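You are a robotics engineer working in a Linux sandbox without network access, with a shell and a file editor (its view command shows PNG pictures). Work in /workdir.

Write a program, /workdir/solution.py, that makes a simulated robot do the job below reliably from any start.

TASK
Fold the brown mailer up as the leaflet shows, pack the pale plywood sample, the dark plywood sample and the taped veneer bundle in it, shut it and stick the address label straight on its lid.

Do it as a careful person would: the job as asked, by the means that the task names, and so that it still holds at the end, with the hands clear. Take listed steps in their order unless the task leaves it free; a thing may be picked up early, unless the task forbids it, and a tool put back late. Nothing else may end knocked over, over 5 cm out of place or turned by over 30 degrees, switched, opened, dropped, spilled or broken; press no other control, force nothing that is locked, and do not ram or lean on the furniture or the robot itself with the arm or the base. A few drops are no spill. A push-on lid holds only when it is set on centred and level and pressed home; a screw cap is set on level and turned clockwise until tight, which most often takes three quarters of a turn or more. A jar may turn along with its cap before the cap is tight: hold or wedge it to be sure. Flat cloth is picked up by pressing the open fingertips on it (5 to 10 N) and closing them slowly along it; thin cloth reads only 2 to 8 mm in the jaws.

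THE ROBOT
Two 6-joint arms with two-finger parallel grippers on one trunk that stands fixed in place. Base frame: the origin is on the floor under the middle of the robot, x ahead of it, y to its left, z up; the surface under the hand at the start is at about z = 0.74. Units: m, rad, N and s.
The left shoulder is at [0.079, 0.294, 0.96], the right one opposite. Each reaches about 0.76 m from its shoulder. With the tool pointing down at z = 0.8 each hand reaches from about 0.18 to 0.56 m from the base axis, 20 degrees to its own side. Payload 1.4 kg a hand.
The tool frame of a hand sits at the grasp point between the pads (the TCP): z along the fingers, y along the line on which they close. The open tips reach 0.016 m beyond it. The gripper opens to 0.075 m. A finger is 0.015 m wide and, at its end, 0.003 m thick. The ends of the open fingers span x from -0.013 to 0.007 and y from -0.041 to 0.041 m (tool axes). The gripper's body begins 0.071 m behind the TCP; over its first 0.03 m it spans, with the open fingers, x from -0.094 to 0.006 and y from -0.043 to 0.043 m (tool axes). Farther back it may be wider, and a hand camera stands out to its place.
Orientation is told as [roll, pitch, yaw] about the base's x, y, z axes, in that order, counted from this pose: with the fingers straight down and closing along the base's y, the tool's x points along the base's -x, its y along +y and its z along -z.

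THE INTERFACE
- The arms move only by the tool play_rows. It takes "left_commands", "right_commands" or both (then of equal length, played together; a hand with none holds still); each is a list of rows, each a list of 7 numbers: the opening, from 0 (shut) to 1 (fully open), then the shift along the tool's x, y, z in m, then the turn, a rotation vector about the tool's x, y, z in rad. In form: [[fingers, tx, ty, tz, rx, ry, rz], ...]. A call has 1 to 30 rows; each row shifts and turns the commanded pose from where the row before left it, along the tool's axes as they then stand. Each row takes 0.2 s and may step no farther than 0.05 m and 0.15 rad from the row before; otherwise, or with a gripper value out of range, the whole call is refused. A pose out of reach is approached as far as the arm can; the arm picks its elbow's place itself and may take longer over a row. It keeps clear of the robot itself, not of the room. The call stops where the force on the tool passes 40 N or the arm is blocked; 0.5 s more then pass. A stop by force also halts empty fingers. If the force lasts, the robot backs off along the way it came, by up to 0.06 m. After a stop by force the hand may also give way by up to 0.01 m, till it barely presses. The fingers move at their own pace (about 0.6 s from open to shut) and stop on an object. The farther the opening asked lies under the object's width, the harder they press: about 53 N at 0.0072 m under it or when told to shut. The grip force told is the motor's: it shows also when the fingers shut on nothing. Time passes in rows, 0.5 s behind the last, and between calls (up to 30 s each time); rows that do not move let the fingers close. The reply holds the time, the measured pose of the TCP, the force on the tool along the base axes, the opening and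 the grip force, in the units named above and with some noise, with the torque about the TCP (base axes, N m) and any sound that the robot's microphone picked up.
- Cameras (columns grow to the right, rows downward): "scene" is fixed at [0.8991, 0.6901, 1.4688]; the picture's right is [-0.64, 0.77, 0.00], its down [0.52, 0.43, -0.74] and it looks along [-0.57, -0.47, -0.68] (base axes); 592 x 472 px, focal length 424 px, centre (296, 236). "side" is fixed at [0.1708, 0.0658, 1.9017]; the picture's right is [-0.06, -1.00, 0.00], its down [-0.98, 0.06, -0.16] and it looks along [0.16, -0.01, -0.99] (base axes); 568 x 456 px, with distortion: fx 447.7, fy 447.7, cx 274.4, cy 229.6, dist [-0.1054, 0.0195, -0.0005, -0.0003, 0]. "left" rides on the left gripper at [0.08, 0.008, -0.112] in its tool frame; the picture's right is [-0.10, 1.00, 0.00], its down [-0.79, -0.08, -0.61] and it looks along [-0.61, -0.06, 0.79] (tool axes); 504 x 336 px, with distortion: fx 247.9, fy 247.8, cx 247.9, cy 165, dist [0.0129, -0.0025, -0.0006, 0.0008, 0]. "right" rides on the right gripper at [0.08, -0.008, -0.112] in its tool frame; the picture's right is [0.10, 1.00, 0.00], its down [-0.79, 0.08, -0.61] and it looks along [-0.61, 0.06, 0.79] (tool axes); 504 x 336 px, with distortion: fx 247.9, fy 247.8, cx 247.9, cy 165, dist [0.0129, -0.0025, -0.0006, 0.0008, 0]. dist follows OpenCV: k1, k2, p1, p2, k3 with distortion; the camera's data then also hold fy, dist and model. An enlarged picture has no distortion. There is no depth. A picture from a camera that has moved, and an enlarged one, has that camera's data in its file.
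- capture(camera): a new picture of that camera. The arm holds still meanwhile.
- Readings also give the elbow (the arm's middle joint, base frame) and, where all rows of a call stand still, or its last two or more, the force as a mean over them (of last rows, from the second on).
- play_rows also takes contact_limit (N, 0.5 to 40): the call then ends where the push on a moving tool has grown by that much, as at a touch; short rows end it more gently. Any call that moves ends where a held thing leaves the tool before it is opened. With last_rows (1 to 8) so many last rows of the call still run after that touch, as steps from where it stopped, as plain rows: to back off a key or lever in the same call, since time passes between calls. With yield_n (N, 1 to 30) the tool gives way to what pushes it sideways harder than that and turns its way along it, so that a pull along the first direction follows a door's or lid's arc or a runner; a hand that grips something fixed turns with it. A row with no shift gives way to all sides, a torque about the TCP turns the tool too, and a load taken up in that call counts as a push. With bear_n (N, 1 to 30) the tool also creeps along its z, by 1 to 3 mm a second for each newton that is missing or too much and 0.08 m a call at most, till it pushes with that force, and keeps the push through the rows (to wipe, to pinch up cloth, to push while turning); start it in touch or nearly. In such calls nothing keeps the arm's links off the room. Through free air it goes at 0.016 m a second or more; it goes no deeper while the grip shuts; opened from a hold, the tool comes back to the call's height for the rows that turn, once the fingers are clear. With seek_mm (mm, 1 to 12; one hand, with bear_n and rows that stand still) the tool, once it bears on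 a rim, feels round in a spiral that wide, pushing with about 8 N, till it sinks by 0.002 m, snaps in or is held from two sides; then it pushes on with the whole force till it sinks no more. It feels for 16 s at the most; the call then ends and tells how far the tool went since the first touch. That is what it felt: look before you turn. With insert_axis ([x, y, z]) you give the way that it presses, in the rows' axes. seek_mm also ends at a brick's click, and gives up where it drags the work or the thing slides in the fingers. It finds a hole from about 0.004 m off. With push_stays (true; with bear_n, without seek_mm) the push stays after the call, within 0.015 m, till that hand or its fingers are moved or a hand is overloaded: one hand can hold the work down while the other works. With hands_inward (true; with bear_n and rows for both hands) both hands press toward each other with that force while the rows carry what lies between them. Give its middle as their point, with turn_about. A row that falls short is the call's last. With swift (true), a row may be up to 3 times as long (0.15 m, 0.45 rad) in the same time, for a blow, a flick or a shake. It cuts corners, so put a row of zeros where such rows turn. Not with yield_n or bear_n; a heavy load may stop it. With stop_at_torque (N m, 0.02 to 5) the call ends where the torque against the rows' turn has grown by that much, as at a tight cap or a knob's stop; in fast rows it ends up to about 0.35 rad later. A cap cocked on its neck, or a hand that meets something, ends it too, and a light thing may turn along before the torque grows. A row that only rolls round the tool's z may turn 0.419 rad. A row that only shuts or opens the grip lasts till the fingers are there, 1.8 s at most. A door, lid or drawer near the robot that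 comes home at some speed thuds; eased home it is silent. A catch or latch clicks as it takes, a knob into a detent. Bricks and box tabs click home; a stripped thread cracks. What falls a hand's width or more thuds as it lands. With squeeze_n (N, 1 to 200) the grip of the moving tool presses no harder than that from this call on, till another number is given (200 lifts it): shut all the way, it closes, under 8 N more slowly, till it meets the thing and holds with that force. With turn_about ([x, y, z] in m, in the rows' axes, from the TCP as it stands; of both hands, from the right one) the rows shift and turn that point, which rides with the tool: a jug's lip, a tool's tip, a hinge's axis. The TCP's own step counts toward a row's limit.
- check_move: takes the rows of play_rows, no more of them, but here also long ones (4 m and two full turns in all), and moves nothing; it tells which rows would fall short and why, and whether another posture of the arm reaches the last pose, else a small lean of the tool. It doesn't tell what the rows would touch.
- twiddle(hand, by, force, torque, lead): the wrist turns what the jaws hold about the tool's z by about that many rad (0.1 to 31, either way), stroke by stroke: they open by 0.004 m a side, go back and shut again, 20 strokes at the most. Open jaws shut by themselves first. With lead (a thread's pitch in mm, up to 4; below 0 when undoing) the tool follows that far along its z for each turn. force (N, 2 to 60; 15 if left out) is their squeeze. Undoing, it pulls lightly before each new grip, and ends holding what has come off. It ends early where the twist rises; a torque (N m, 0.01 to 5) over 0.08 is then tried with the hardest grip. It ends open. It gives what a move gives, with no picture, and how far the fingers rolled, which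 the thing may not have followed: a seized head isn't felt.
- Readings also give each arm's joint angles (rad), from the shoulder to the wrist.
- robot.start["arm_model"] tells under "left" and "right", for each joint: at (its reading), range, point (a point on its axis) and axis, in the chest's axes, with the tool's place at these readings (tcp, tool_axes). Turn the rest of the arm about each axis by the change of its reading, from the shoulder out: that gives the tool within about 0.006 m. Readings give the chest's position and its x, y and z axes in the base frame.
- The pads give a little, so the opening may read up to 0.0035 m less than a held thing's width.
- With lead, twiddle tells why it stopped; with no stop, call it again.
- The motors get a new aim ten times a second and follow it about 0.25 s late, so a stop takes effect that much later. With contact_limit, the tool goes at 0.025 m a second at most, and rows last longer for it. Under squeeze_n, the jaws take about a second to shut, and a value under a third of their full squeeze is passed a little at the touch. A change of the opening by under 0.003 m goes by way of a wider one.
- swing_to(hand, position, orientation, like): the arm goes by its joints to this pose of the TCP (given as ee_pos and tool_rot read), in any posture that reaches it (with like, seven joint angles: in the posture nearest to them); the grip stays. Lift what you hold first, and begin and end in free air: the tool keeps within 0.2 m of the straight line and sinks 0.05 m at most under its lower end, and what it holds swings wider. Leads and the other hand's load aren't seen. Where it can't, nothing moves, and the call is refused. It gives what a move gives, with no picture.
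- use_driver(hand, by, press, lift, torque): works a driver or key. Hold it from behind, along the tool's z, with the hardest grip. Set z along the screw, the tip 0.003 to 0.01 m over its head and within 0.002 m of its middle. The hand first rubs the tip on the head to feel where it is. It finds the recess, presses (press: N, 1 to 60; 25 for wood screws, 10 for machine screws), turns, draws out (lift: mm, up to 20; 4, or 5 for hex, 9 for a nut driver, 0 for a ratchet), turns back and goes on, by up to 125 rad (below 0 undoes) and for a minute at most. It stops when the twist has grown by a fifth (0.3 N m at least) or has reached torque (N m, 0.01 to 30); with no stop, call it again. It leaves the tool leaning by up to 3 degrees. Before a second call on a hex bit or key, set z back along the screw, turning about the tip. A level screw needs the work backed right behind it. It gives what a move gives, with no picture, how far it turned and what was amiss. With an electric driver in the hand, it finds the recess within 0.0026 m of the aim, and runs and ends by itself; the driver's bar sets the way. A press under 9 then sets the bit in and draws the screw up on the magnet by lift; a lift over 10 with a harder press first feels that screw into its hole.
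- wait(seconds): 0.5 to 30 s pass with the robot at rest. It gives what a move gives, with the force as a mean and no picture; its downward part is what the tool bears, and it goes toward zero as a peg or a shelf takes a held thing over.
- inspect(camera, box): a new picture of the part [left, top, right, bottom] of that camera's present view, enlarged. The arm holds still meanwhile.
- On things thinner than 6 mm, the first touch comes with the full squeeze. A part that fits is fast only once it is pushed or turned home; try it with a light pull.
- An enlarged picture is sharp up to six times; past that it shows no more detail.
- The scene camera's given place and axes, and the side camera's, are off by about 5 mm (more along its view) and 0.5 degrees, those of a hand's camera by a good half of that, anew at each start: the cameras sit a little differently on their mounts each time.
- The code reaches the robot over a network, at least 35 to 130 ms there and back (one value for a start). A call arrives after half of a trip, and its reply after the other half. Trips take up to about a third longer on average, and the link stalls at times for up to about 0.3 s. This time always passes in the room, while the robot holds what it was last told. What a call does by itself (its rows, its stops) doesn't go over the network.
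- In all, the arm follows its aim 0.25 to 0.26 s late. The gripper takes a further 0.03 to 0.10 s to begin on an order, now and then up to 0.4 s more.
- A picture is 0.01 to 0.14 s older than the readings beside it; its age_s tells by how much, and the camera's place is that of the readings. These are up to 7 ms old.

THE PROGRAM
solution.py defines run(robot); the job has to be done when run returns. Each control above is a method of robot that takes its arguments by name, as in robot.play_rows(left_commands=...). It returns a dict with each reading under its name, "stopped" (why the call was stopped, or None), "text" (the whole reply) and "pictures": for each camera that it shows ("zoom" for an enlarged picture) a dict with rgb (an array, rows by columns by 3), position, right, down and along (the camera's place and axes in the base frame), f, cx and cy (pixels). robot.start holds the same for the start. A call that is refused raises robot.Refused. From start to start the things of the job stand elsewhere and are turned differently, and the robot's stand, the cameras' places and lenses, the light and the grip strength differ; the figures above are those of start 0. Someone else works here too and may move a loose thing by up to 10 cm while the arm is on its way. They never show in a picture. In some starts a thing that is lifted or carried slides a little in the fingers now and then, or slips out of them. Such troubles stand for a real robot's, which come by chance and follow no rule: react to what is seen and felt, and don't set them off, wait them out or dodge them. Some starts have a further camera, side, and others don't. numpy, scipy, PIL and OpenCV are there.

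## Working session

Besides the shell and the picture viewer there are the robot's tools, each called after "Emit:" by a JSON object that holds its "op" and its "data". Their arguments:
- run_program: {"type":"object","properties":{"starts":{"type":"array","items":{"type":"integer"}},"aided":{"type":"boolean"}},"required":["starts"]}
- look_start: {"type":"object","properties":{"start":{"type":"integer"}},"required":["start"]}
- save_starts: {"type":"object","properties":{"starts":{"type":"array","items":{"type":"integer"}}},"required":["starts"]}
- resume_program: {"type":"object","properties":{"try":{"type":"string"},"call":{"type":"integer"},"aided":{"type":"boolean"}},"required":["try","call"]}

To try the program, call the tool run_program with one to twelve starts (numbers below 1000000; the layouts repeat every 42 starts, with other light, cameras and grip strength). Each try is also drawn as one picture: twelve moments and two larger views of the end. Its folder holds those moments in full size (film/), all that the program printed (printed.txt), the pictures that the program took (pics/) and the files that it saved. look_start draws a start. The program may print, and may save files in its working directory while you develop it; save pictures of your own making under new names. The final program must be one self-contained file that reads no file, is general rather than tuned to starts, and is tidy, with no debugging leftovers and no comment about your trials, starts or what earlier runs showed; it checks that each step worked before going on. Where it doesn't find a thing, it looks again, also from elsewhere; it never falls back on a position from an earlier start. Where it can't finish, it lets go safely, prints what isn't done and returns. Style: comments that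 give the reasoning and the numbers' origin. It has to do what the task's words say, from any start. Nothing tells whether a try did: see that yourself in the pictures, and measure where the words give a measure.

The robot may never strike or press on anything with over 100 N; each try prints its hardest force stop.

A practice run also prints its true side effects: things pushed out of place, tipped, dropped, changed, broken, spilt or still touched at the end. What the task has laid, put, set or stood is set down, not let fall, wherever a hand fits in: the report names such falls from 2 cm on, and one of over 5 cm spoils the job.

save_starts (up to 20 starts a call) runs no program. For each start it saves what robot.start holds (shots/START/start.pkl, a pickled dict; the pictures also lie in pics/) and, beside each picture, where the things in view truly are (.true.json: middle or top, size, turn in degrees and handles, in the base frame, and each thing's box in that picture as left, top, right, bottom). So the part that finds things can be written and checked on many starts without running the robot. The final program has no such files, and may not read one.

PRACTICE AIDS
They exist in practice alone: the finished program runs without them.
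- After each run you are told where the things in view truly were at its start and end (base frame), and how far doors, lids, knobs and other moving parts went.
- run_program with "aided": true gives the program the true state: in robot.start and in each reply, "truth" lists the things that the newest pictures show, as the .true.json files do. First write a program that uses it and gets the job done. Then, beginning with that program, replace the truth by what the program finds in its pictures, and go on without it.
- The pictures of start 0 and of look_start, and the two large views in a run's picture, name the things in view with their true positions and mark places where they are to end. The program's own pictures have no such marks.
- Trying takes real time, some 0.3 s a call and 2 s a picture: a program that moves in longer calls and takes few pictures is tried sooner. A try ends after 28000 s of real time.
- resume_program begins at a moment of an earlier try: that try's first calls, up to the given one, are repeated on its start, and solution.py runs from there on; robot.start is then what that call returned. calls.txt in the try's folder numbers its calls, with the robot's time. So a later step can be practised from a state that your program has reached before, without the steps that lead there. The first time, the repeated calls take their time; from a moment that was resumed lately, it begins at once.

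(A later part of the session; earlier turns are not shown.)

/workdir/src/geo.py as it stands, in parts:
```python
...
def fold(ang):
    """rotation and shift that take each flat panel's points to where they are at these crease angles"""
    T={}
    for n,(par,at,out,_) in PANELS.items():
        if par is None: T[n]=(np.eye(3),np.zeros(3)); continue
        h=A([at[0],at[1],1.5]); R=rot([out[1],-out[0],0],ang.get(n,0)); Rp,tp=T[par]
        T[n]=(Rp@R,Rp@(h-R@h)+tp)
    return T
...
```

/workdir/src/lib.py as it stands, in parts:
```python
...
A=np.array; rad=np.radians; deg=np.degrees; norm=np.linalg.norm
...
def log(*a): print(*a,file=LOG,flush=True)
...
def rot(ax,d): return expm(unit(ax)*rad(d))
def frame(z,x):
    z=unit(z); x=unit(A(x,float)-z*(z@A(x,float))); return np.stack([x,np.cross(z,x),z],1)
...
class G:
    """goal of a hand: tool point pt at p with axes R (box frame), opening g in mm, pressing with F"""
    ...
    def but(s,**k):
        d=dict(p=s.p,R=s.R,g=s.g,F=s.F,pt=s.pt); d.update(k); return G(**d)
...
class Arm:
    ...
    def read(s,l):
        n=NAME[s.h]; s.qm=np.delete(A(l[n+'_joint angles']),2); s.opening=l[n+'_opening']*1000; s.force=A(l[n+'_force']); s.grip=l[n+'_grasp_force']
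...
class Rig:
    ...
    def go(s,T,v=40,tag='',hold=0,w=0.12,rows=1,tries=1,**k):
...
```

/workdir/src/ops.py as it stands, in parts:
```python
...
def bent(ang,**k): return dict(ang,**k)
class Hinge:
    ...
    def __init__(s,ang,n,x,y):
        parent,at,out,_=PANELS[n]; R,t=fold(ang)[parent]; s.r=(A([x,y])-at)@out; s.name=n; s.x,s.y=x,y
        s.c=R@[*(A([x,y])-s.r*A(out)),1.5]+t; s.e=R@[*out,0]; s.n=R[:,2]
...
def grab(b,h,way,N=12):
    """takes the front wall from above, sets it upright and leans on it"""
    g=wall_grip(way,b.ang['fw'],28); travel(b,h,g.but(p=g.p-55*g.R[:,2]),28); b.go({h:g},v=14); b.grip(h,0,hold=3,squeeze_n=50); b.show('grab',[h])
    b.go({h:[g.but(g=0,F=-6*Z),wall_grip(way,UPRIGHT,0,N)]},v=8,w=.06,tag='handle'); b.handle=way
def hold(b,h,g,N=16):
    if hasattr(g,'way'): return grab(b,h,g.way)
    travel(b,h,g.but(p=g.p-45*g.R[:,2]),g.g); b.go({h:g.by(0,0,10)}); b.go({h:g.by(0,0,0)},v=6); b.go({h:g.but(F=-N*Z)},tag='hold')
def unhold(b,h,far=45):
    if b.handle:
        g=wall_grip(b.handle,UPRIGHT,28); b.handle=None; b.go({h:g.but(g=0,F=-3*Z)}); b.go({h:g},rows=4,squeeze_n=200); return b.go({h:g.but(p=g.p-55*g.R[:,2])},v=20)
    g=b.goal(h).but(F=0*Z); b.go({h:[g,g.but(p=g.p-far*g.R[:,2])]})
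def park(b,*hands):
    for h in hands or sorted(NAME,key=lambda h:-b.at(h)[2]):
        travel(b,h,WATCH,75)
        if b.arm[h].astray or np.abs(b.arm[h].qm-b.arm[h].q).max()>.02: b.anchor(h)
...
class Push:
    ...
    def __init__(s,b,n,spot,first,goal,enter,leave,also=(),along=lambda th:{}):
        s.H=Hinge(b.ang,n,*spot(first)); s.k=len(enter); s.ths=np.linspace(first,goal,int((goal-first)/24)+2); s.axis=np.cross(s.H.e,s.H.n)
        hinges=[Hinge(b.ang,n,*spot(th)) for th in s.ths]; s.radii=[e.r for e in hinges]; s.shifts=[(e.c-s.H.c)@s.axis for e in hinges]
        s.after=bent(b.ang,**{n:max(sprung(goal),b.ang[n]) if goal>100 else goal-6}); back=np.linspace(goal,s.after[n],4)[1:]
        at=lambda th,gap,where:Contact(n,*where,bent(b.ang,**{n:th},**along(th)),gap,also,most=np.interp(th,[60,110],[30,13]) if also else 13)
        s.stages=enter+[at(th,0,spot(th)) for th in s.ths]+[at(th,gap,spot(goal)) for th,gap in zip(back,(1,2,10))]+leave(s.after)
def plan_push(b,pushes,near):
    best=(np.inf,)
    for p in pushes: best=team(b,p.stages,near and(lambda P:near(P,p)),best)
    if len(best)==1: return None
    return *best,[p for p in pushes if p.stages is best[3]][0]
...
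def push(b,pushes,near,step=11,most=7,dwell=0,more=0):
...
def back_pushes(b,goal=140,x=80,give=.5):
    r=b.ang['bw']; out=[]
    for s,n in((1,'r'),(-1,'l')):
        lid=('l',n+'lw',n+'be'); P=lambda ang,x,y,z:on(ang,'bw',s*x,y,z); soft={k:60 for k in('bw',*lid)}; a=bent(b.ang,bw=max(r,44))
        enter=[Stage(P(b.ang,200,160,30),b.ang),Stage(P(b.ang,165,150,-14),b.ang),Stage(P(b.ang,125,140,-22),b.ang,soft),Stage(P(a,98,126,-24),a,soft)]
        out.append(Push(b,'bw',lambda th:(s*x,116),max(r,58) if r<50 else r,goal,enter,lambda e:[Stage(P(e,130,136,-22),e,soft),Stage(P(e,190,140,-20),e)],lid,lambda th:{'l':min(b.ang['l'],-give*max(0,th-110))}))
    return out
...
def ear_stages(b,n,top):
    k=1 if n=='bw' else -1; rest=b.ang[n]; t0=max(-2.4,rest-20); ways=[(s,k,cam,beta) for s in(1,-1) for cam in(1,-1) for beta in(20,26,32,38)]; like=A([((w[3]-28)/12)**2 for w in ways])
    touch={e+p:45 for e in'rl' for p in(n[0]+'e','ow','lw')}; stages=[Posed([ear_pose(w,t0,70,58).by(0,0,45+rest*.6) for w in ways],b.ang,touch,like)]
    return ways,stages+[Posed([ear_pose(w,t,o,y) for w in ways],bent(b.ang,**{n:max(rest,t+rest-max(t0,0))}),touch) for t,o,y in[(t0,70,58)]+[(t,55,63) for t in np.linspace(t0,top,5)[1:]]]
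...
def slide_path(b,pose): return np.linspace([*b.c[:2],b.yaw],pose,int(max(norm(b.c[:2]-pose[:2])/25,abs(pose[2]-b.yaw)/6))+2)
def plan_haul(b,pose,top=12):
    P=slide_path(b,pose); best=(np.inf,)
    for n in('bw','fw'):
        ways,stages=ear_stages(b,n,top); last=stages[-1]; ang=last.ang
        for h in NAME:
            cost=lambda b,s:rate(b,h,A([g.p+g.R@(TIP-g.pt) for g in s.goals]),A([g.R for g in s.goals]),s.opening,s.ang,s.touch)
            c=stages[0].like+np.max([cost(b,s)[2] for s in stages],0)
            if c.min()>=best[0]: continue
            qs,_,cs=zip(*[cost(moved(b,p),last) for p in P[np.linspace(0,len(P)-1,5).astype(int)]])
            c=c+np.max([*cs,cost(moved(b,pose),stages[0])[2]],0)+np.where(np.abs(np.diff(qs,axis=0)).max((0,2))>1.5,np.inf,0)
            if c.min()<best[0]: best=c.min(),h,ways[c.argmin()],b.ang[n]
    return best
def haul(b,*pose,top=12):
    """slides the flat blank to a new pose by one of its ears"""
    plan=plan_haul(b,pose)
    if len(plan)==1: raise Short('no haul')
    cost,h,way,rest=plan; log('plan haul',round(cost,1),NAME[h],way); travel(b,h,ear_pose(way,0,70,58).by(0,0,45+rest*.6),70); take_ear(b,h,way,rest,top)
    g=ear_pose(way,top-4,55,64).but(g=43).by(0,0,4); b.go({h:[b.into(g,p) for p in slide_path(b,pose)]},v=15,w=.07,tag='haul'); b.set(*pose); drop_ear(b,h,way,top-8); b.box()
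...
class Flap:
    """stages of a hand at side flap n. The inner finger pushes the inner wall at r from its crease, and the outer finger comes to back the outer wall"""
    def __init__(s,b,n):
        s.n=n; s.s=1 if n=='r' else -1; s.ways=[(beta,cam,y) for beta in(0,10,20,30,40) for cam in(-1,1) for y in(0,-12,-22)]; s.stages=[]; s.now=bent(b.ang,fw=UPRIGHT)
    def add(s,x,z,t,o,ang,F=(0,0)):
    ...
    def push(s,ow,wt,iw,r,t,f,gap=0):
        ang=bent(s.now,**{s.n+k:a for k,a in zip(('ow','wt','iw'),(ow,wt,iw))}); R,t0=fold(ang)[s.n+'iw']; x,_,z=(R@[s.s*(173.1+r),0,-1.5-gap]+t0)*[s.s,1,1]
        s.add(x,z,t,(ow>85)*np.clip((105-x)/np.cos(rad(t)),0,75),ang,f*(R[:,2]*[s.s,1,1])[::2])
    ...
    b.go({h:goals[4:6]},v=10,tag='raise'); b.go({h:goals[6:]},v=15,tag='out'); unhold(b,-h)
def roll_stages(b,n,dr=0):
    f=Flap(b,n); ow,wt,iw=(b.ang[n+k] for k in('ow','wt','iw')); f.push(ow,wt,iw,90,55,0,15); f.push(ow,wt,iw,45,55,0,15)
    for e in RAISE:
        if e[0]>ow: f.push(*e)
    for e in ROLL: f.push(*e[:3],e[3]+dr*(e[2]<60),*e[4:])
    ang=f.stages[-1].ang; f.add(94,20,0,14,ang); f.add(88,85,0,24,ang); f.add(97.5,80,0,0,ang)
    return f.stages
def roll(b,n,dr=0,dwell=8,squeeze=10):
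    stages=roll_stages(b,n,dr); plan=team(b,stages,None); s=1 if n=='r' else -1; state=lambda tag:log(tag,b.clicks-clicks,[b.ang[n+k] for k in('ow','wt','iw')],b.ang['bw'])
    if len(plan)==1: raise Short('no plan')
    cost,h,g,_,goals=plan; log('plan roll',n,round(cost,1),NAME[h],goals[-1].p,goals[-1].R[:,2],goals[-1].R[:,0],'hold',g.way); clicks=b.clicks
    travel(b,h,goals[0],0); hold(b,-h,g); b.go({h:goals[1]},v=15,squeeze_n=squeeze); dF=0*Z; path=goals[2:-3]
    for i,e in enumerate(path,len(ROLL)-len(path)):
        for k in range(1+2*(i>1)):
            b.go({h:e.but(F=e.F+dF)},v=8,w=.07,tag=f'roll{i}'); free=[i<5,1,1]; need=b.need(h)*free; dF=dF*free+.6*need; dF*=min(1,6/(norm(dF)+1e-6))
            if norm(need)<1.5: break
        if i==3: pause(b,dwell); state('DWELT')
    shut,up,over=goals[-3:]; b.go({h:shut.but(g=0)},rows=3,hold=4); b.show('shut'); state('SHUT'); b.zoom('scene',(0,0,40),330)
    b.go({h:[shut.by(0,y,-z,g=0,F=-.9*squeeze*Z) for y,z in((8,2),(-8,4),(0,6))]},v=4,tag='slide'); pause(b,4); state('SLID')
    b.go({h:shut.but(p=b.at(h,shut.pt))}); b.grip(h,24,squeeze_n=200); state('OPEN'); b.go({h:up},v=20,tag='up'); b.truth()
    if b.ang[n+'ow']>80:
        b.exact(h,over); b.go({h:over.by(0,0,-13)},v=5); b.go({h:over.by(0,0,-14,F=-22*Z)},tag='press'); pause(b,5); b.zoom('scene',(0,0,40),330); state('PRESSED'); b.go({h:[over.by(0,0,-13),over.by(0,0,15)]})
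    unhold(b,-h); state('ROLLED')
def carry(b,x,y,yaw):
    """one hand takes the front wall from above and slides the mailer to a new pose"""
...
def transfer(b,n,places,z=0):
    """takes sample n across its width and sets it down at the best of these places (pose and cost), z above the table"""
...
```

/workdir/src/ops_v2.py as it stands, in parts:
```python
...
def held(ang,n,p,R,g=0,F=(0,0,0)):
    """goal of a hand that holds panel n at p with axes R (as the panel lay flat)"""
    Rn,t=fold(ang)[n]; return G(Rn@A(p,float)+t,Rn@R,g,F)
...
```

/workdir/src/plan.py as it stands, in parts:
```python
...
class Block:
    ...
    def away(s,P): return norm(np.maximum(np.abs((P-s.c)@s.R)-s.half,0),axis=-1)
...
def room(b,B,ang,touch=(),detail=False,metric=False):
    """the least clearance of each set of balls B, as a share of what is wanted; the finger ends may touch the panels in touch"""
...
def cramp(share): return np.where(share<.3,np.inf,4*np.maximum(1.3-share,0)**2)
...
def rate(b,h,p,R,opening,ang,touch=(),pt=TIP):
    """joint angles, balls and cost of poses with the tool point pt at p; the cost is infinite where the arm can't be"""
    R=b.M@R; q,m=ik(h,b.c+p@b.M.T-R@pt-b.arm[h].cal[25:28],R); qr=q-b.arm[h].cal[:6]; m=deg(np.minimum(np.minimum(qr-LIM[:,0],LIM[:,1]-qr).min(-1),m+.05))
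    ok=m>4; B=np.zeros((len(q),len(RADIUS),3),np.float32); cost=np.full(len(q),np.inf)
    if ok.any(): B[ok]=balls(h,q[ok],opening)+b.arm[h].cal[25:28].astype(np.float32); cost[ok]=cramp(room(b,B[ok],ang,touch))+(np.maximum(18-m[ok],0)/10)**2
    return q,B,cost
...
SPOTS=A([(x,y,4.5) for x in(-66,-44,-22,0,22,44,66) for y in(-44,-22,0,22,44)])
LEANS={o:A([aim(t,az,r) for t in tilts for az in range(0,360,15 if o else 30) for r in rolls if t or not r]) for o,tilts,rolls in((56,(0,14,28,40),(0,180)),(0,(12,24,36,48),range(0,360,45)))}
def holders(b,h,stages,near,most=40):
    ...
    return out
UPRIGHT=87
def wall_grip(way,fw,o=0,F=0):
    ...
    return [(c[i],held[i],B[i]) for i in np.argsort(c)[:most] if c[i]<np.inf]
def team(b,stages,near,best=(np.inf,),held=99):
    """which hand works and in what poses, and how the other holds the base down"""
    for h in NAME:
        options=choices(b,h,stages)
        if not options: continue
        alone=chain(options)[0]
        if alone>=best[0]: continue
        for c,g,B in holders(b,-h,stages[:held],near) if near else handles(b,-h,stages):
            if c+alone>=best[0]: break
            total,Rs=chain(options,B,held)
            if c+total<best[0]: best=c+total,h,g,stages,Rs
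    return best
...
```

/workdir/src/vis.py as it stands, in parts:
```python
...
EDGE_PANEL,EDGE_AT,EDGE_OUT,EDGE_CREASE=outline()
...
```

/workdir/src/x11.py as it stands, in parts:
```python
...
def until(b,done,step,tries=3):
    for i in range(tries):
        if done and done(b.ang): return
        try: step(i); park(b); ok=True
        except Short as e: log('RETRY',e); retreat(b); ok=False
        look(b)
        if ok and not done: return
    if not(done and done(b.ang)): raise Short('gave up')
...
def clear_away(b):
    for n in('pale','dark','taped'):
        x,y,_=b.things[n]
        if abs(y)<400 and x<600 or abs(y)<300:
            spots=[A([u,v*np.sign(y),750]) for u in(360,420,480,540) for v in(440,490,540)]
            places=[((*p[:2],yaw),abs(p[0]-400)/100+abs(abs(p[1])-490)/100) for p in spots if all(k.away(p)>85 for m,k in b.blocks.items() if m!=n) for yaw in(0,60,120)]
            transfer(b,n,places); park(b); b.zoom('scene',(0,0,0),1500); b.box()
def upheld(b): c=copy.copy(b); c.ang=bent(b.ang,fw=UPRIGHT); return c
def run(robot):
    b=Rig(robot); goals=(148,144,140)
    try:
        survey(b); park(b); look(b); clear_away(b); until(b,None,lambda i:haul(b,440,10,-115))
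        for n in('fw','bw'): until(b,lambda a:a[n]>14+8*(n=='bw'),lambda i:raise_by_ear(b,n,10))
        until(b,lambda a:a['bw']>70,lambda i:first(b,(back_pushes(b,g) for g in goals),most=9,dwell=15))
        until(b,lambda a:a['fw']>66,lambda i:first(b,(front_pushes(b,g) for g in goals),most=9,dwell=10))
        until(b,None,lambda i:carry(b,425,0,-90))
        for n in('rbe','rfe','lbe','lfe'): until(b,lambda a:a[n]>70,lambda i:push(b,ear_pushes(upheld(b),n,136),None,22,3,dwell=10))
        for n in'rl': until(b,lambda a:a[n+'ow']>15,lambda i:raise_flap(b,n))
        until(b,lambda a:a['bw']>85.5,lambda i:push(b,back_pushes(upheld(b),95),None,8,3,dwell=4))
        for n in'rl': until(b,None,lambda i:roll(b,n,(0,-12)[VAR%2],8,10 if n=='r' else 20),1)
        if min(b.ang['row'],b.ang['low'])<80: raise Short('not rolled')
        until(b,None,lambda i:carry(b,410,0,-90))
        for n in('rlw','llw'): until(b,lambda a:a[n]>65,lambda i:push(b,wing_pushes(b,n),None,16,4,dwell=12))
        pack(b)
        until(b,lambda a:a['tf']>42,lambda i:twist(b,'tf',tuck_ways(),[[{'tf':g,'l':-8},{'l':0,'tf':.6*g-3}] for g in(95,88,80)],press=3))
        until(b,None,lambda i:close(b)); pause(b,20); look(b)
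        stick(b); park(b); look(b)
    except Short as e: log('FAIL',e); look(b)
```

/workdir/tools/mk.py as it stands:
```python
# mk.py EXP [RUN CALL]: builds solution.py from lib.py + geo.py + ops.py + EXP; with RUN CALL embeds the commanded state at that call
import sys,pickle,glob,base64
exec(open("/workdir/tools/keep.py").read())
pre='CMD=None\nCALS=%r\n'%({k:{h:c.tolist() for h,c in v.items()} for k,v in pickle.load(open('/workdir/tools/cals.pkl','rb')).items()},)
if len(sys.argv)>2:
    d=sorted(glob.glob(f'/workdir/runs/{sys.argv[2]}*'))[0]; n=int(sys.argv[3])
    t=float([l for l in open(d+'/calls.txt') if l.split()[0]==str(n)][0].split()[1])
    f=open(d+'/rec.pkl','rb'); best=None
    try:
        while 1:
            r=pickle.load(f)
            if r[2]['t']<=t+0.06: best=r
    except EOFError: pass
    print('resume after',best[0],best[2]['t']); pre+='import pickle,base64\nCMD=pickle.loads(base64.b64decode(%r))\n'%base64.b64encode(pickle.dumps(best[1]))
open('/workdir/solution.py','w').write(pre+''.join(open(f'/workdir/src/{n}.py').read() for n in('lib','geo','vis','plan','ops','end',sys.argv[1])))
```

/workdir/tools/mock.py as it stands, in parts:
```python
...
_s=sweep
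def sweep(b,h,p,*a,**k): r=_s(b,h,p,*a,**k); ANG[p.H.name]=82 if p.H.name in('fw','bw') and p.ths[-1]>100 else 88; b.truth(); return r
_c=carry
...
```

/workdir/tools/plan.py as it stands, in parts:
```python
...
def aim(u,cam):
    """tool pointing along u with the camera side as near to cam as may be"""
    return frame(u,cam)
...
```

```bash
cd /workdir; python3 - <<'E'
s=open('/workdir/src/plan.py').read()
i=s.index("UPRIGHT=87"); j=s.index("def team")
s=s[:i]+'''UPRIGHT=87; UP={'fw':{'fw':UPRIGHT},'rbe':{'bw':90,'rbe':88},'lbe':{'bw':90,'lbe':88}}
def wall_grip(way,ang,o=0,F=0):
    n,x,beta,cam=way; k=-1 if n=='fw' else 1; R,t=fold(ang)[n]; g=G(R@[x,k*98,1.5]+t,rot(R[:,2],beta)@frame(-k*R[:,1],cam*R[:,0]),o,-F*Z); g.way=way; return g
def handles(b,h,stages,n,most=30):
    """ways for a hand to hold the mailer from above by its front wall or a back ear, through these stages"""
    xs={'fw':(-62,-32,32,62),'rbe':(132,144),'lbe':(-132,-144)}[n]; ways=[(n,x,beta,cam) for x in xs for beta in range(-50,51,10) for cam in(1,-1)]; touch={n:60}
    def cost(goals,o,ang): return rate(b,h,A([g.p for g in goals]),A([g.R for g in goals]),o,ang,touch)[1:]
    first=[wall_grip(w,b.ang) for w in ways]; held=[wall_grip(w,UP[n]) for w in ways]; B,c=cost(held,3,bent(b.ang,**UP[n]))
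    worst=np.max([cost([g.but(p=g.p-d*g.R[:,2]) for g in goals],28,b.ang)[1] for d,goals in((0,first),(55,first),(55,held))],0); ok=np.flatnonzero(c<np.inf)
    if not len(ok): return []
    for ang in {str(s.ang):s.ang for s in stages}.values(): c[ok]=np.maximum(c[ok],cramp(room(b,B[ok],bent(ang,**UP[n]),touch)))
    c+=worst+A([(beta/40)**2+abs(abs(x)-min(map(abs,xs)))/40 for _,x,beta,_ in ways])
    return [(c[i],held[i],B[i]) for i in np.argsort(c)[:most] if c[i]<np.inf]
'''+s[j:]
s=s.replace("if near else handles(b,-h,stages):","if callable(near) else handles(b,-h,stages,near or'fw'):")
s=s.replace("""LEANS={o:A([aim(t,az,r) for t in tilts for az in range(0,360,15 if o else 30) for r in rolls if t or not r]) for o,tilts,rolls in((56,(0,14,28,40),(0,180)),(0,(12,24,36,48),range(0,360,45)))}""",
"""LEANS={56:A([aim(t,az,r) for t in(0,14,26,36,46,52) for az in range(0,360,15) for r in(0,180) if t or not r])}""")
open('/workdir/src/plan.py','w').write(s)
s=open('/workdir/src/ops.py').read()
s=s.replace("g=wall_grip(way,b.ang['fw'],28)","g=wall_grip(way,b.ang,28)").replace("wall_grip(way,UPRIGHT,0,N)","wall_grip(way,UP[way[0]],0,N)")
s=s.replace("g=wall_grip(b.handle,UPRIGHT,28); b.handle=None; b.go({h:g.but(g=0,F=-3*Z)});","g=wall_grip(b.handle,UP[b.handle[0]],28); b.handle=None; b.go({h:g.but(g=0,F=-3*Z)});")
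s=s.replace("def hold(b,h,g,N=16)","def hold(b,h,g,N=19)")
s=s.replace("def plan_push(b,pushes,near):\n    best=(np.inf,)\n    for p in pushes: best=team(b,p.stages,near and(lambda P:near(P,p)),best)","def plan_push(b,pushes,near):\n    best=(np.inf,)\n    for p in pushes: best=team(b,p.stages,near and(lambda P:near(P,p)),best)")
s=s.replace("s.stages=[]; s.now=bent(b.ang,fw=UPRIGHT)","s.stages=[]; s.now=bent(b.ang,**UP[handle])").replace("    def __init__(s,b,n):\n        s.n=n;","    def __init__(s,b,n,handle='fw'):\n        s.n=n;")
s=s.replace("def roll_stages(b,n,dr=0):\n    f=Flap(b,n);","def roll_stages(b,n,handle,dr=0):\n    f=Flap(b,n,handle);")
s=s.replace("    stages=roll_stages(b,n,dr); plan=team(b,stages,None);","    other='rl'[n=='r']; handle='fw' if b.ang[other+'ow']>80 else other+'be'; stages=roll_stages(b,n,handle,dr); plan=team(b,stages,handle);")
s=s.replace("def plan_haul(b,pose,top=12):\n    P=slide_path(b,pose); best=(np.inf,)\n    for n in('bw','fw'):\n        ways,stages=ear_stages(b,n,top)","def plan_haul(b,pose):\n    P=slide_path(b,pose); best=(np.inf,)\n    for n in('bw','fw'):\n        if b.ang[n]>40: continue\n        ways,stages=ear_stages(b,n,max(12,b.ang[n]+10))")
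s=s.replace("def haul(b,*pose,top=12):","def haul(b,*pose):").replace("cost,h,way,rest=plan; log('plan haul'","cost,h,way,rest=plan; top=max(12,rest+10); log('plan haul'")
s+='''def leeway(b,pose):
    """the least gap between the mailer and the things on the table at this pose, and on the way there"""
    T=fold(b.ang); P=np.vstack([EDGE_AT[EDGE_PANEL==i][::2]@R.T+t for i,(R,t) in enumerate(T.values())])
    gaps=[min(k.away(P@rot(Z,p[2]).T+[*p[:2],TABLE]).min() for k in b.blocks.values()) for p in slide_path(b,pose)]
    return gaps[-1],min(gaps[1:])-min(gaps[0],15)
def places(b,best,spread):
    """poses for the mailer, the better ones first"""
    found=[]
    for d in[A([x,y,a]) for x in(0,-30,30,-60) for y in(0,40,80,120,-40) for a in(0,10,-10,20)]:
        gap,way=leeway(b,best+d)
        if gap>12 and way>-3: found.append((((d/spread)**2).sum()+(max(0,60-gap)/25)**2,tuple(best+d)))
    return [p for _,p in sorted(found)]
'''
open('/workdir/src/ops.py','w').write(s)
s=open('/workdir/src/x11.py').read()
s=s.replace("for u in(360,420,480,540) for v in(440,490,540)]","for u in range(350,561,35) for v in range(450,581,32)]").replace("k.away(p)>85","k.away(p)>72").replace("transfer(b,n,places); park(b)","transfer(b,n,sorted(places,key=lambda e:e[1])[:18]); park(b)")
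s=s.replace("goals=(148,144,140)","goals=(150,146,142)").replace("haul(b,440,10,-115)","haul(b,*places(b,A([440,10,-115]),[30,80,12])[0])").replace("carry(b,425,0,-90)","carry(b,*places(b,A([425,0,-90]),[30,60,10])[0])")
s=s.replace("until(b,lambda a:a['bw']>70,lambda i:first(b,(back_pushes(b,g) for g in goals),most=9,dwell=15))","until(b,lambda a:a['bw']>60,lambda i:first(b,(back_pushes(b,g) for g in(130,126,121)),most=9,dwell=15))")
s=s.replace("        until(b,lambda a:a['bw']>85.5,lambda i:push(b,back_pushes(upheld(b),95),None,8,3,dwell=4))\n","")
open('/workdir/src/x11.py','w').write(s)
m=open('/workdir/tools/mock.py').read().replace("ANG[p.H.name]=82 if p.H.name in('fw','bw') and p.ths[-1]>100 else 88","ANG[p.H.name]={'fw':85,'bw':66}.get(p.H.name,85)")
open('/workdir/tools/mock.py','w').write(m)
E
python3 tools/mk.py x11; export OMP_NUM_THREADS=1; (python3 tools/mock.py 37 >/tmp/o0 2>&1 & python3 tools/mock.py 41 > /tmp/o1 2>&1; wait); head -18 /tmp/o0 | cut -c1-120;  grep -E "FAIL|RETRY|time|Error" /tmp/o0 /tmp/o1 | cut -c1-120
```

```text
time 983.0999999999972 cpu 22
transfer pale 0.2 left [-322.8   51.     4. ] [ 0.  0. -1.] [-461.9  -23.9    4. ]
transfer taped 0.2 right [380.7 -93.    4. ] [ 0.  0. -1.] [500.8 -74.3   4. ]
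plan haul 0.0 left (1, -1, -1, 26)
plan ear fw 1.1 right (1, -1, 1, 38) 60 hold [-22.  -22.    4.5] [ 0.  0. -1.] 56
plan ear bw 1.2 right (1, 1, 1, 26) 60 hold [-44.  -22.    4.5] [ 0.  0. -1.] 56
plan bw 15.3 right 80 hold [ 66.  -44.    4.5] [ 0.   0.7 -0.7] 56
plan fw 16.9 left -45 hold [66.  22.   4.5] [ 0.   0.2 -1. ] 56
carry 0.0 -1 [ 30.  -65.1  42.8] [ 0.   0.1 -1. ]
carry 457.7 L[137 -46 43] d[0 0 0] F[0 0 0] 
plan rbe 5.2 right 150 hold [-32.  -63.4  37.9] [ 0.2  0.1 -1. ] 0
plan rfe 0.1 right 150 hold [-32.  -63.4  37.9] [ 0.2  0.1 -1. ] 0
plan lbe 3.2 left -150 hold [ 32.  -63.4  37.9] [-0.2  0.1 -1. ] 0
plan lfe 0.1 left -150 hold [ 32.  -63.4  37.9] [-0.2  0.1 -1. ] 0
plan raise r 0.1 right hold ('fw', -32, 0, -1)
plan raise l 0.1 left hold ('fw', 32, 0, 1)
plan roll r 2.7 right [ 97.5 -12.   80. ] [ 0.   0.3 -0.9] [ 0.  -0.9 -0.3] hold ('lbe', -144, 40, -1)
plan roll l 2.4 left [-97.5 -12.   80. ] [ 0.   0.3 -0.9] [ 0.  -0.9 -0.3] hold ('fw', 32, 40, 1)
/tmp/o0:time 983.0999999999972 cpu 22
/tmp/o1:time 997.9999999999965 cpu 23
```

```bash
cd /workdir; ls; wc -l src/*.py
```

```text
pics
runs
shots
solution.py
src
start0
tools
view
   115 src/dev.py
    91 src/end.py
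    28 src/geo.py
    26 src/kin.py
   215 src/lib.py
   126 src/lib_v1.py
   170 src/lib_v3.py
   257 src/ops.py
    30 src/ops_v1.py
   100 src/ops_v2.py
   108 src/ops_v3.py
   237 src/ops_v4.py
   253 src/ops_v5.py
   151 src/plan.py
   130 src/vis.py
    47 src/x0.py
    41 src/x1.py
    54 src/x10.py
    52 src/x11.py
    19 src/x2.py
    21 src/x3.py
    22 src/x4.py
    21 src/x5.py
    18 src/x6.py
    47 src/x7.py
    50 src/x8.py
    52 src/x9.py
    15 src/xc.py
    12 src/xt.py
  2508 total
```

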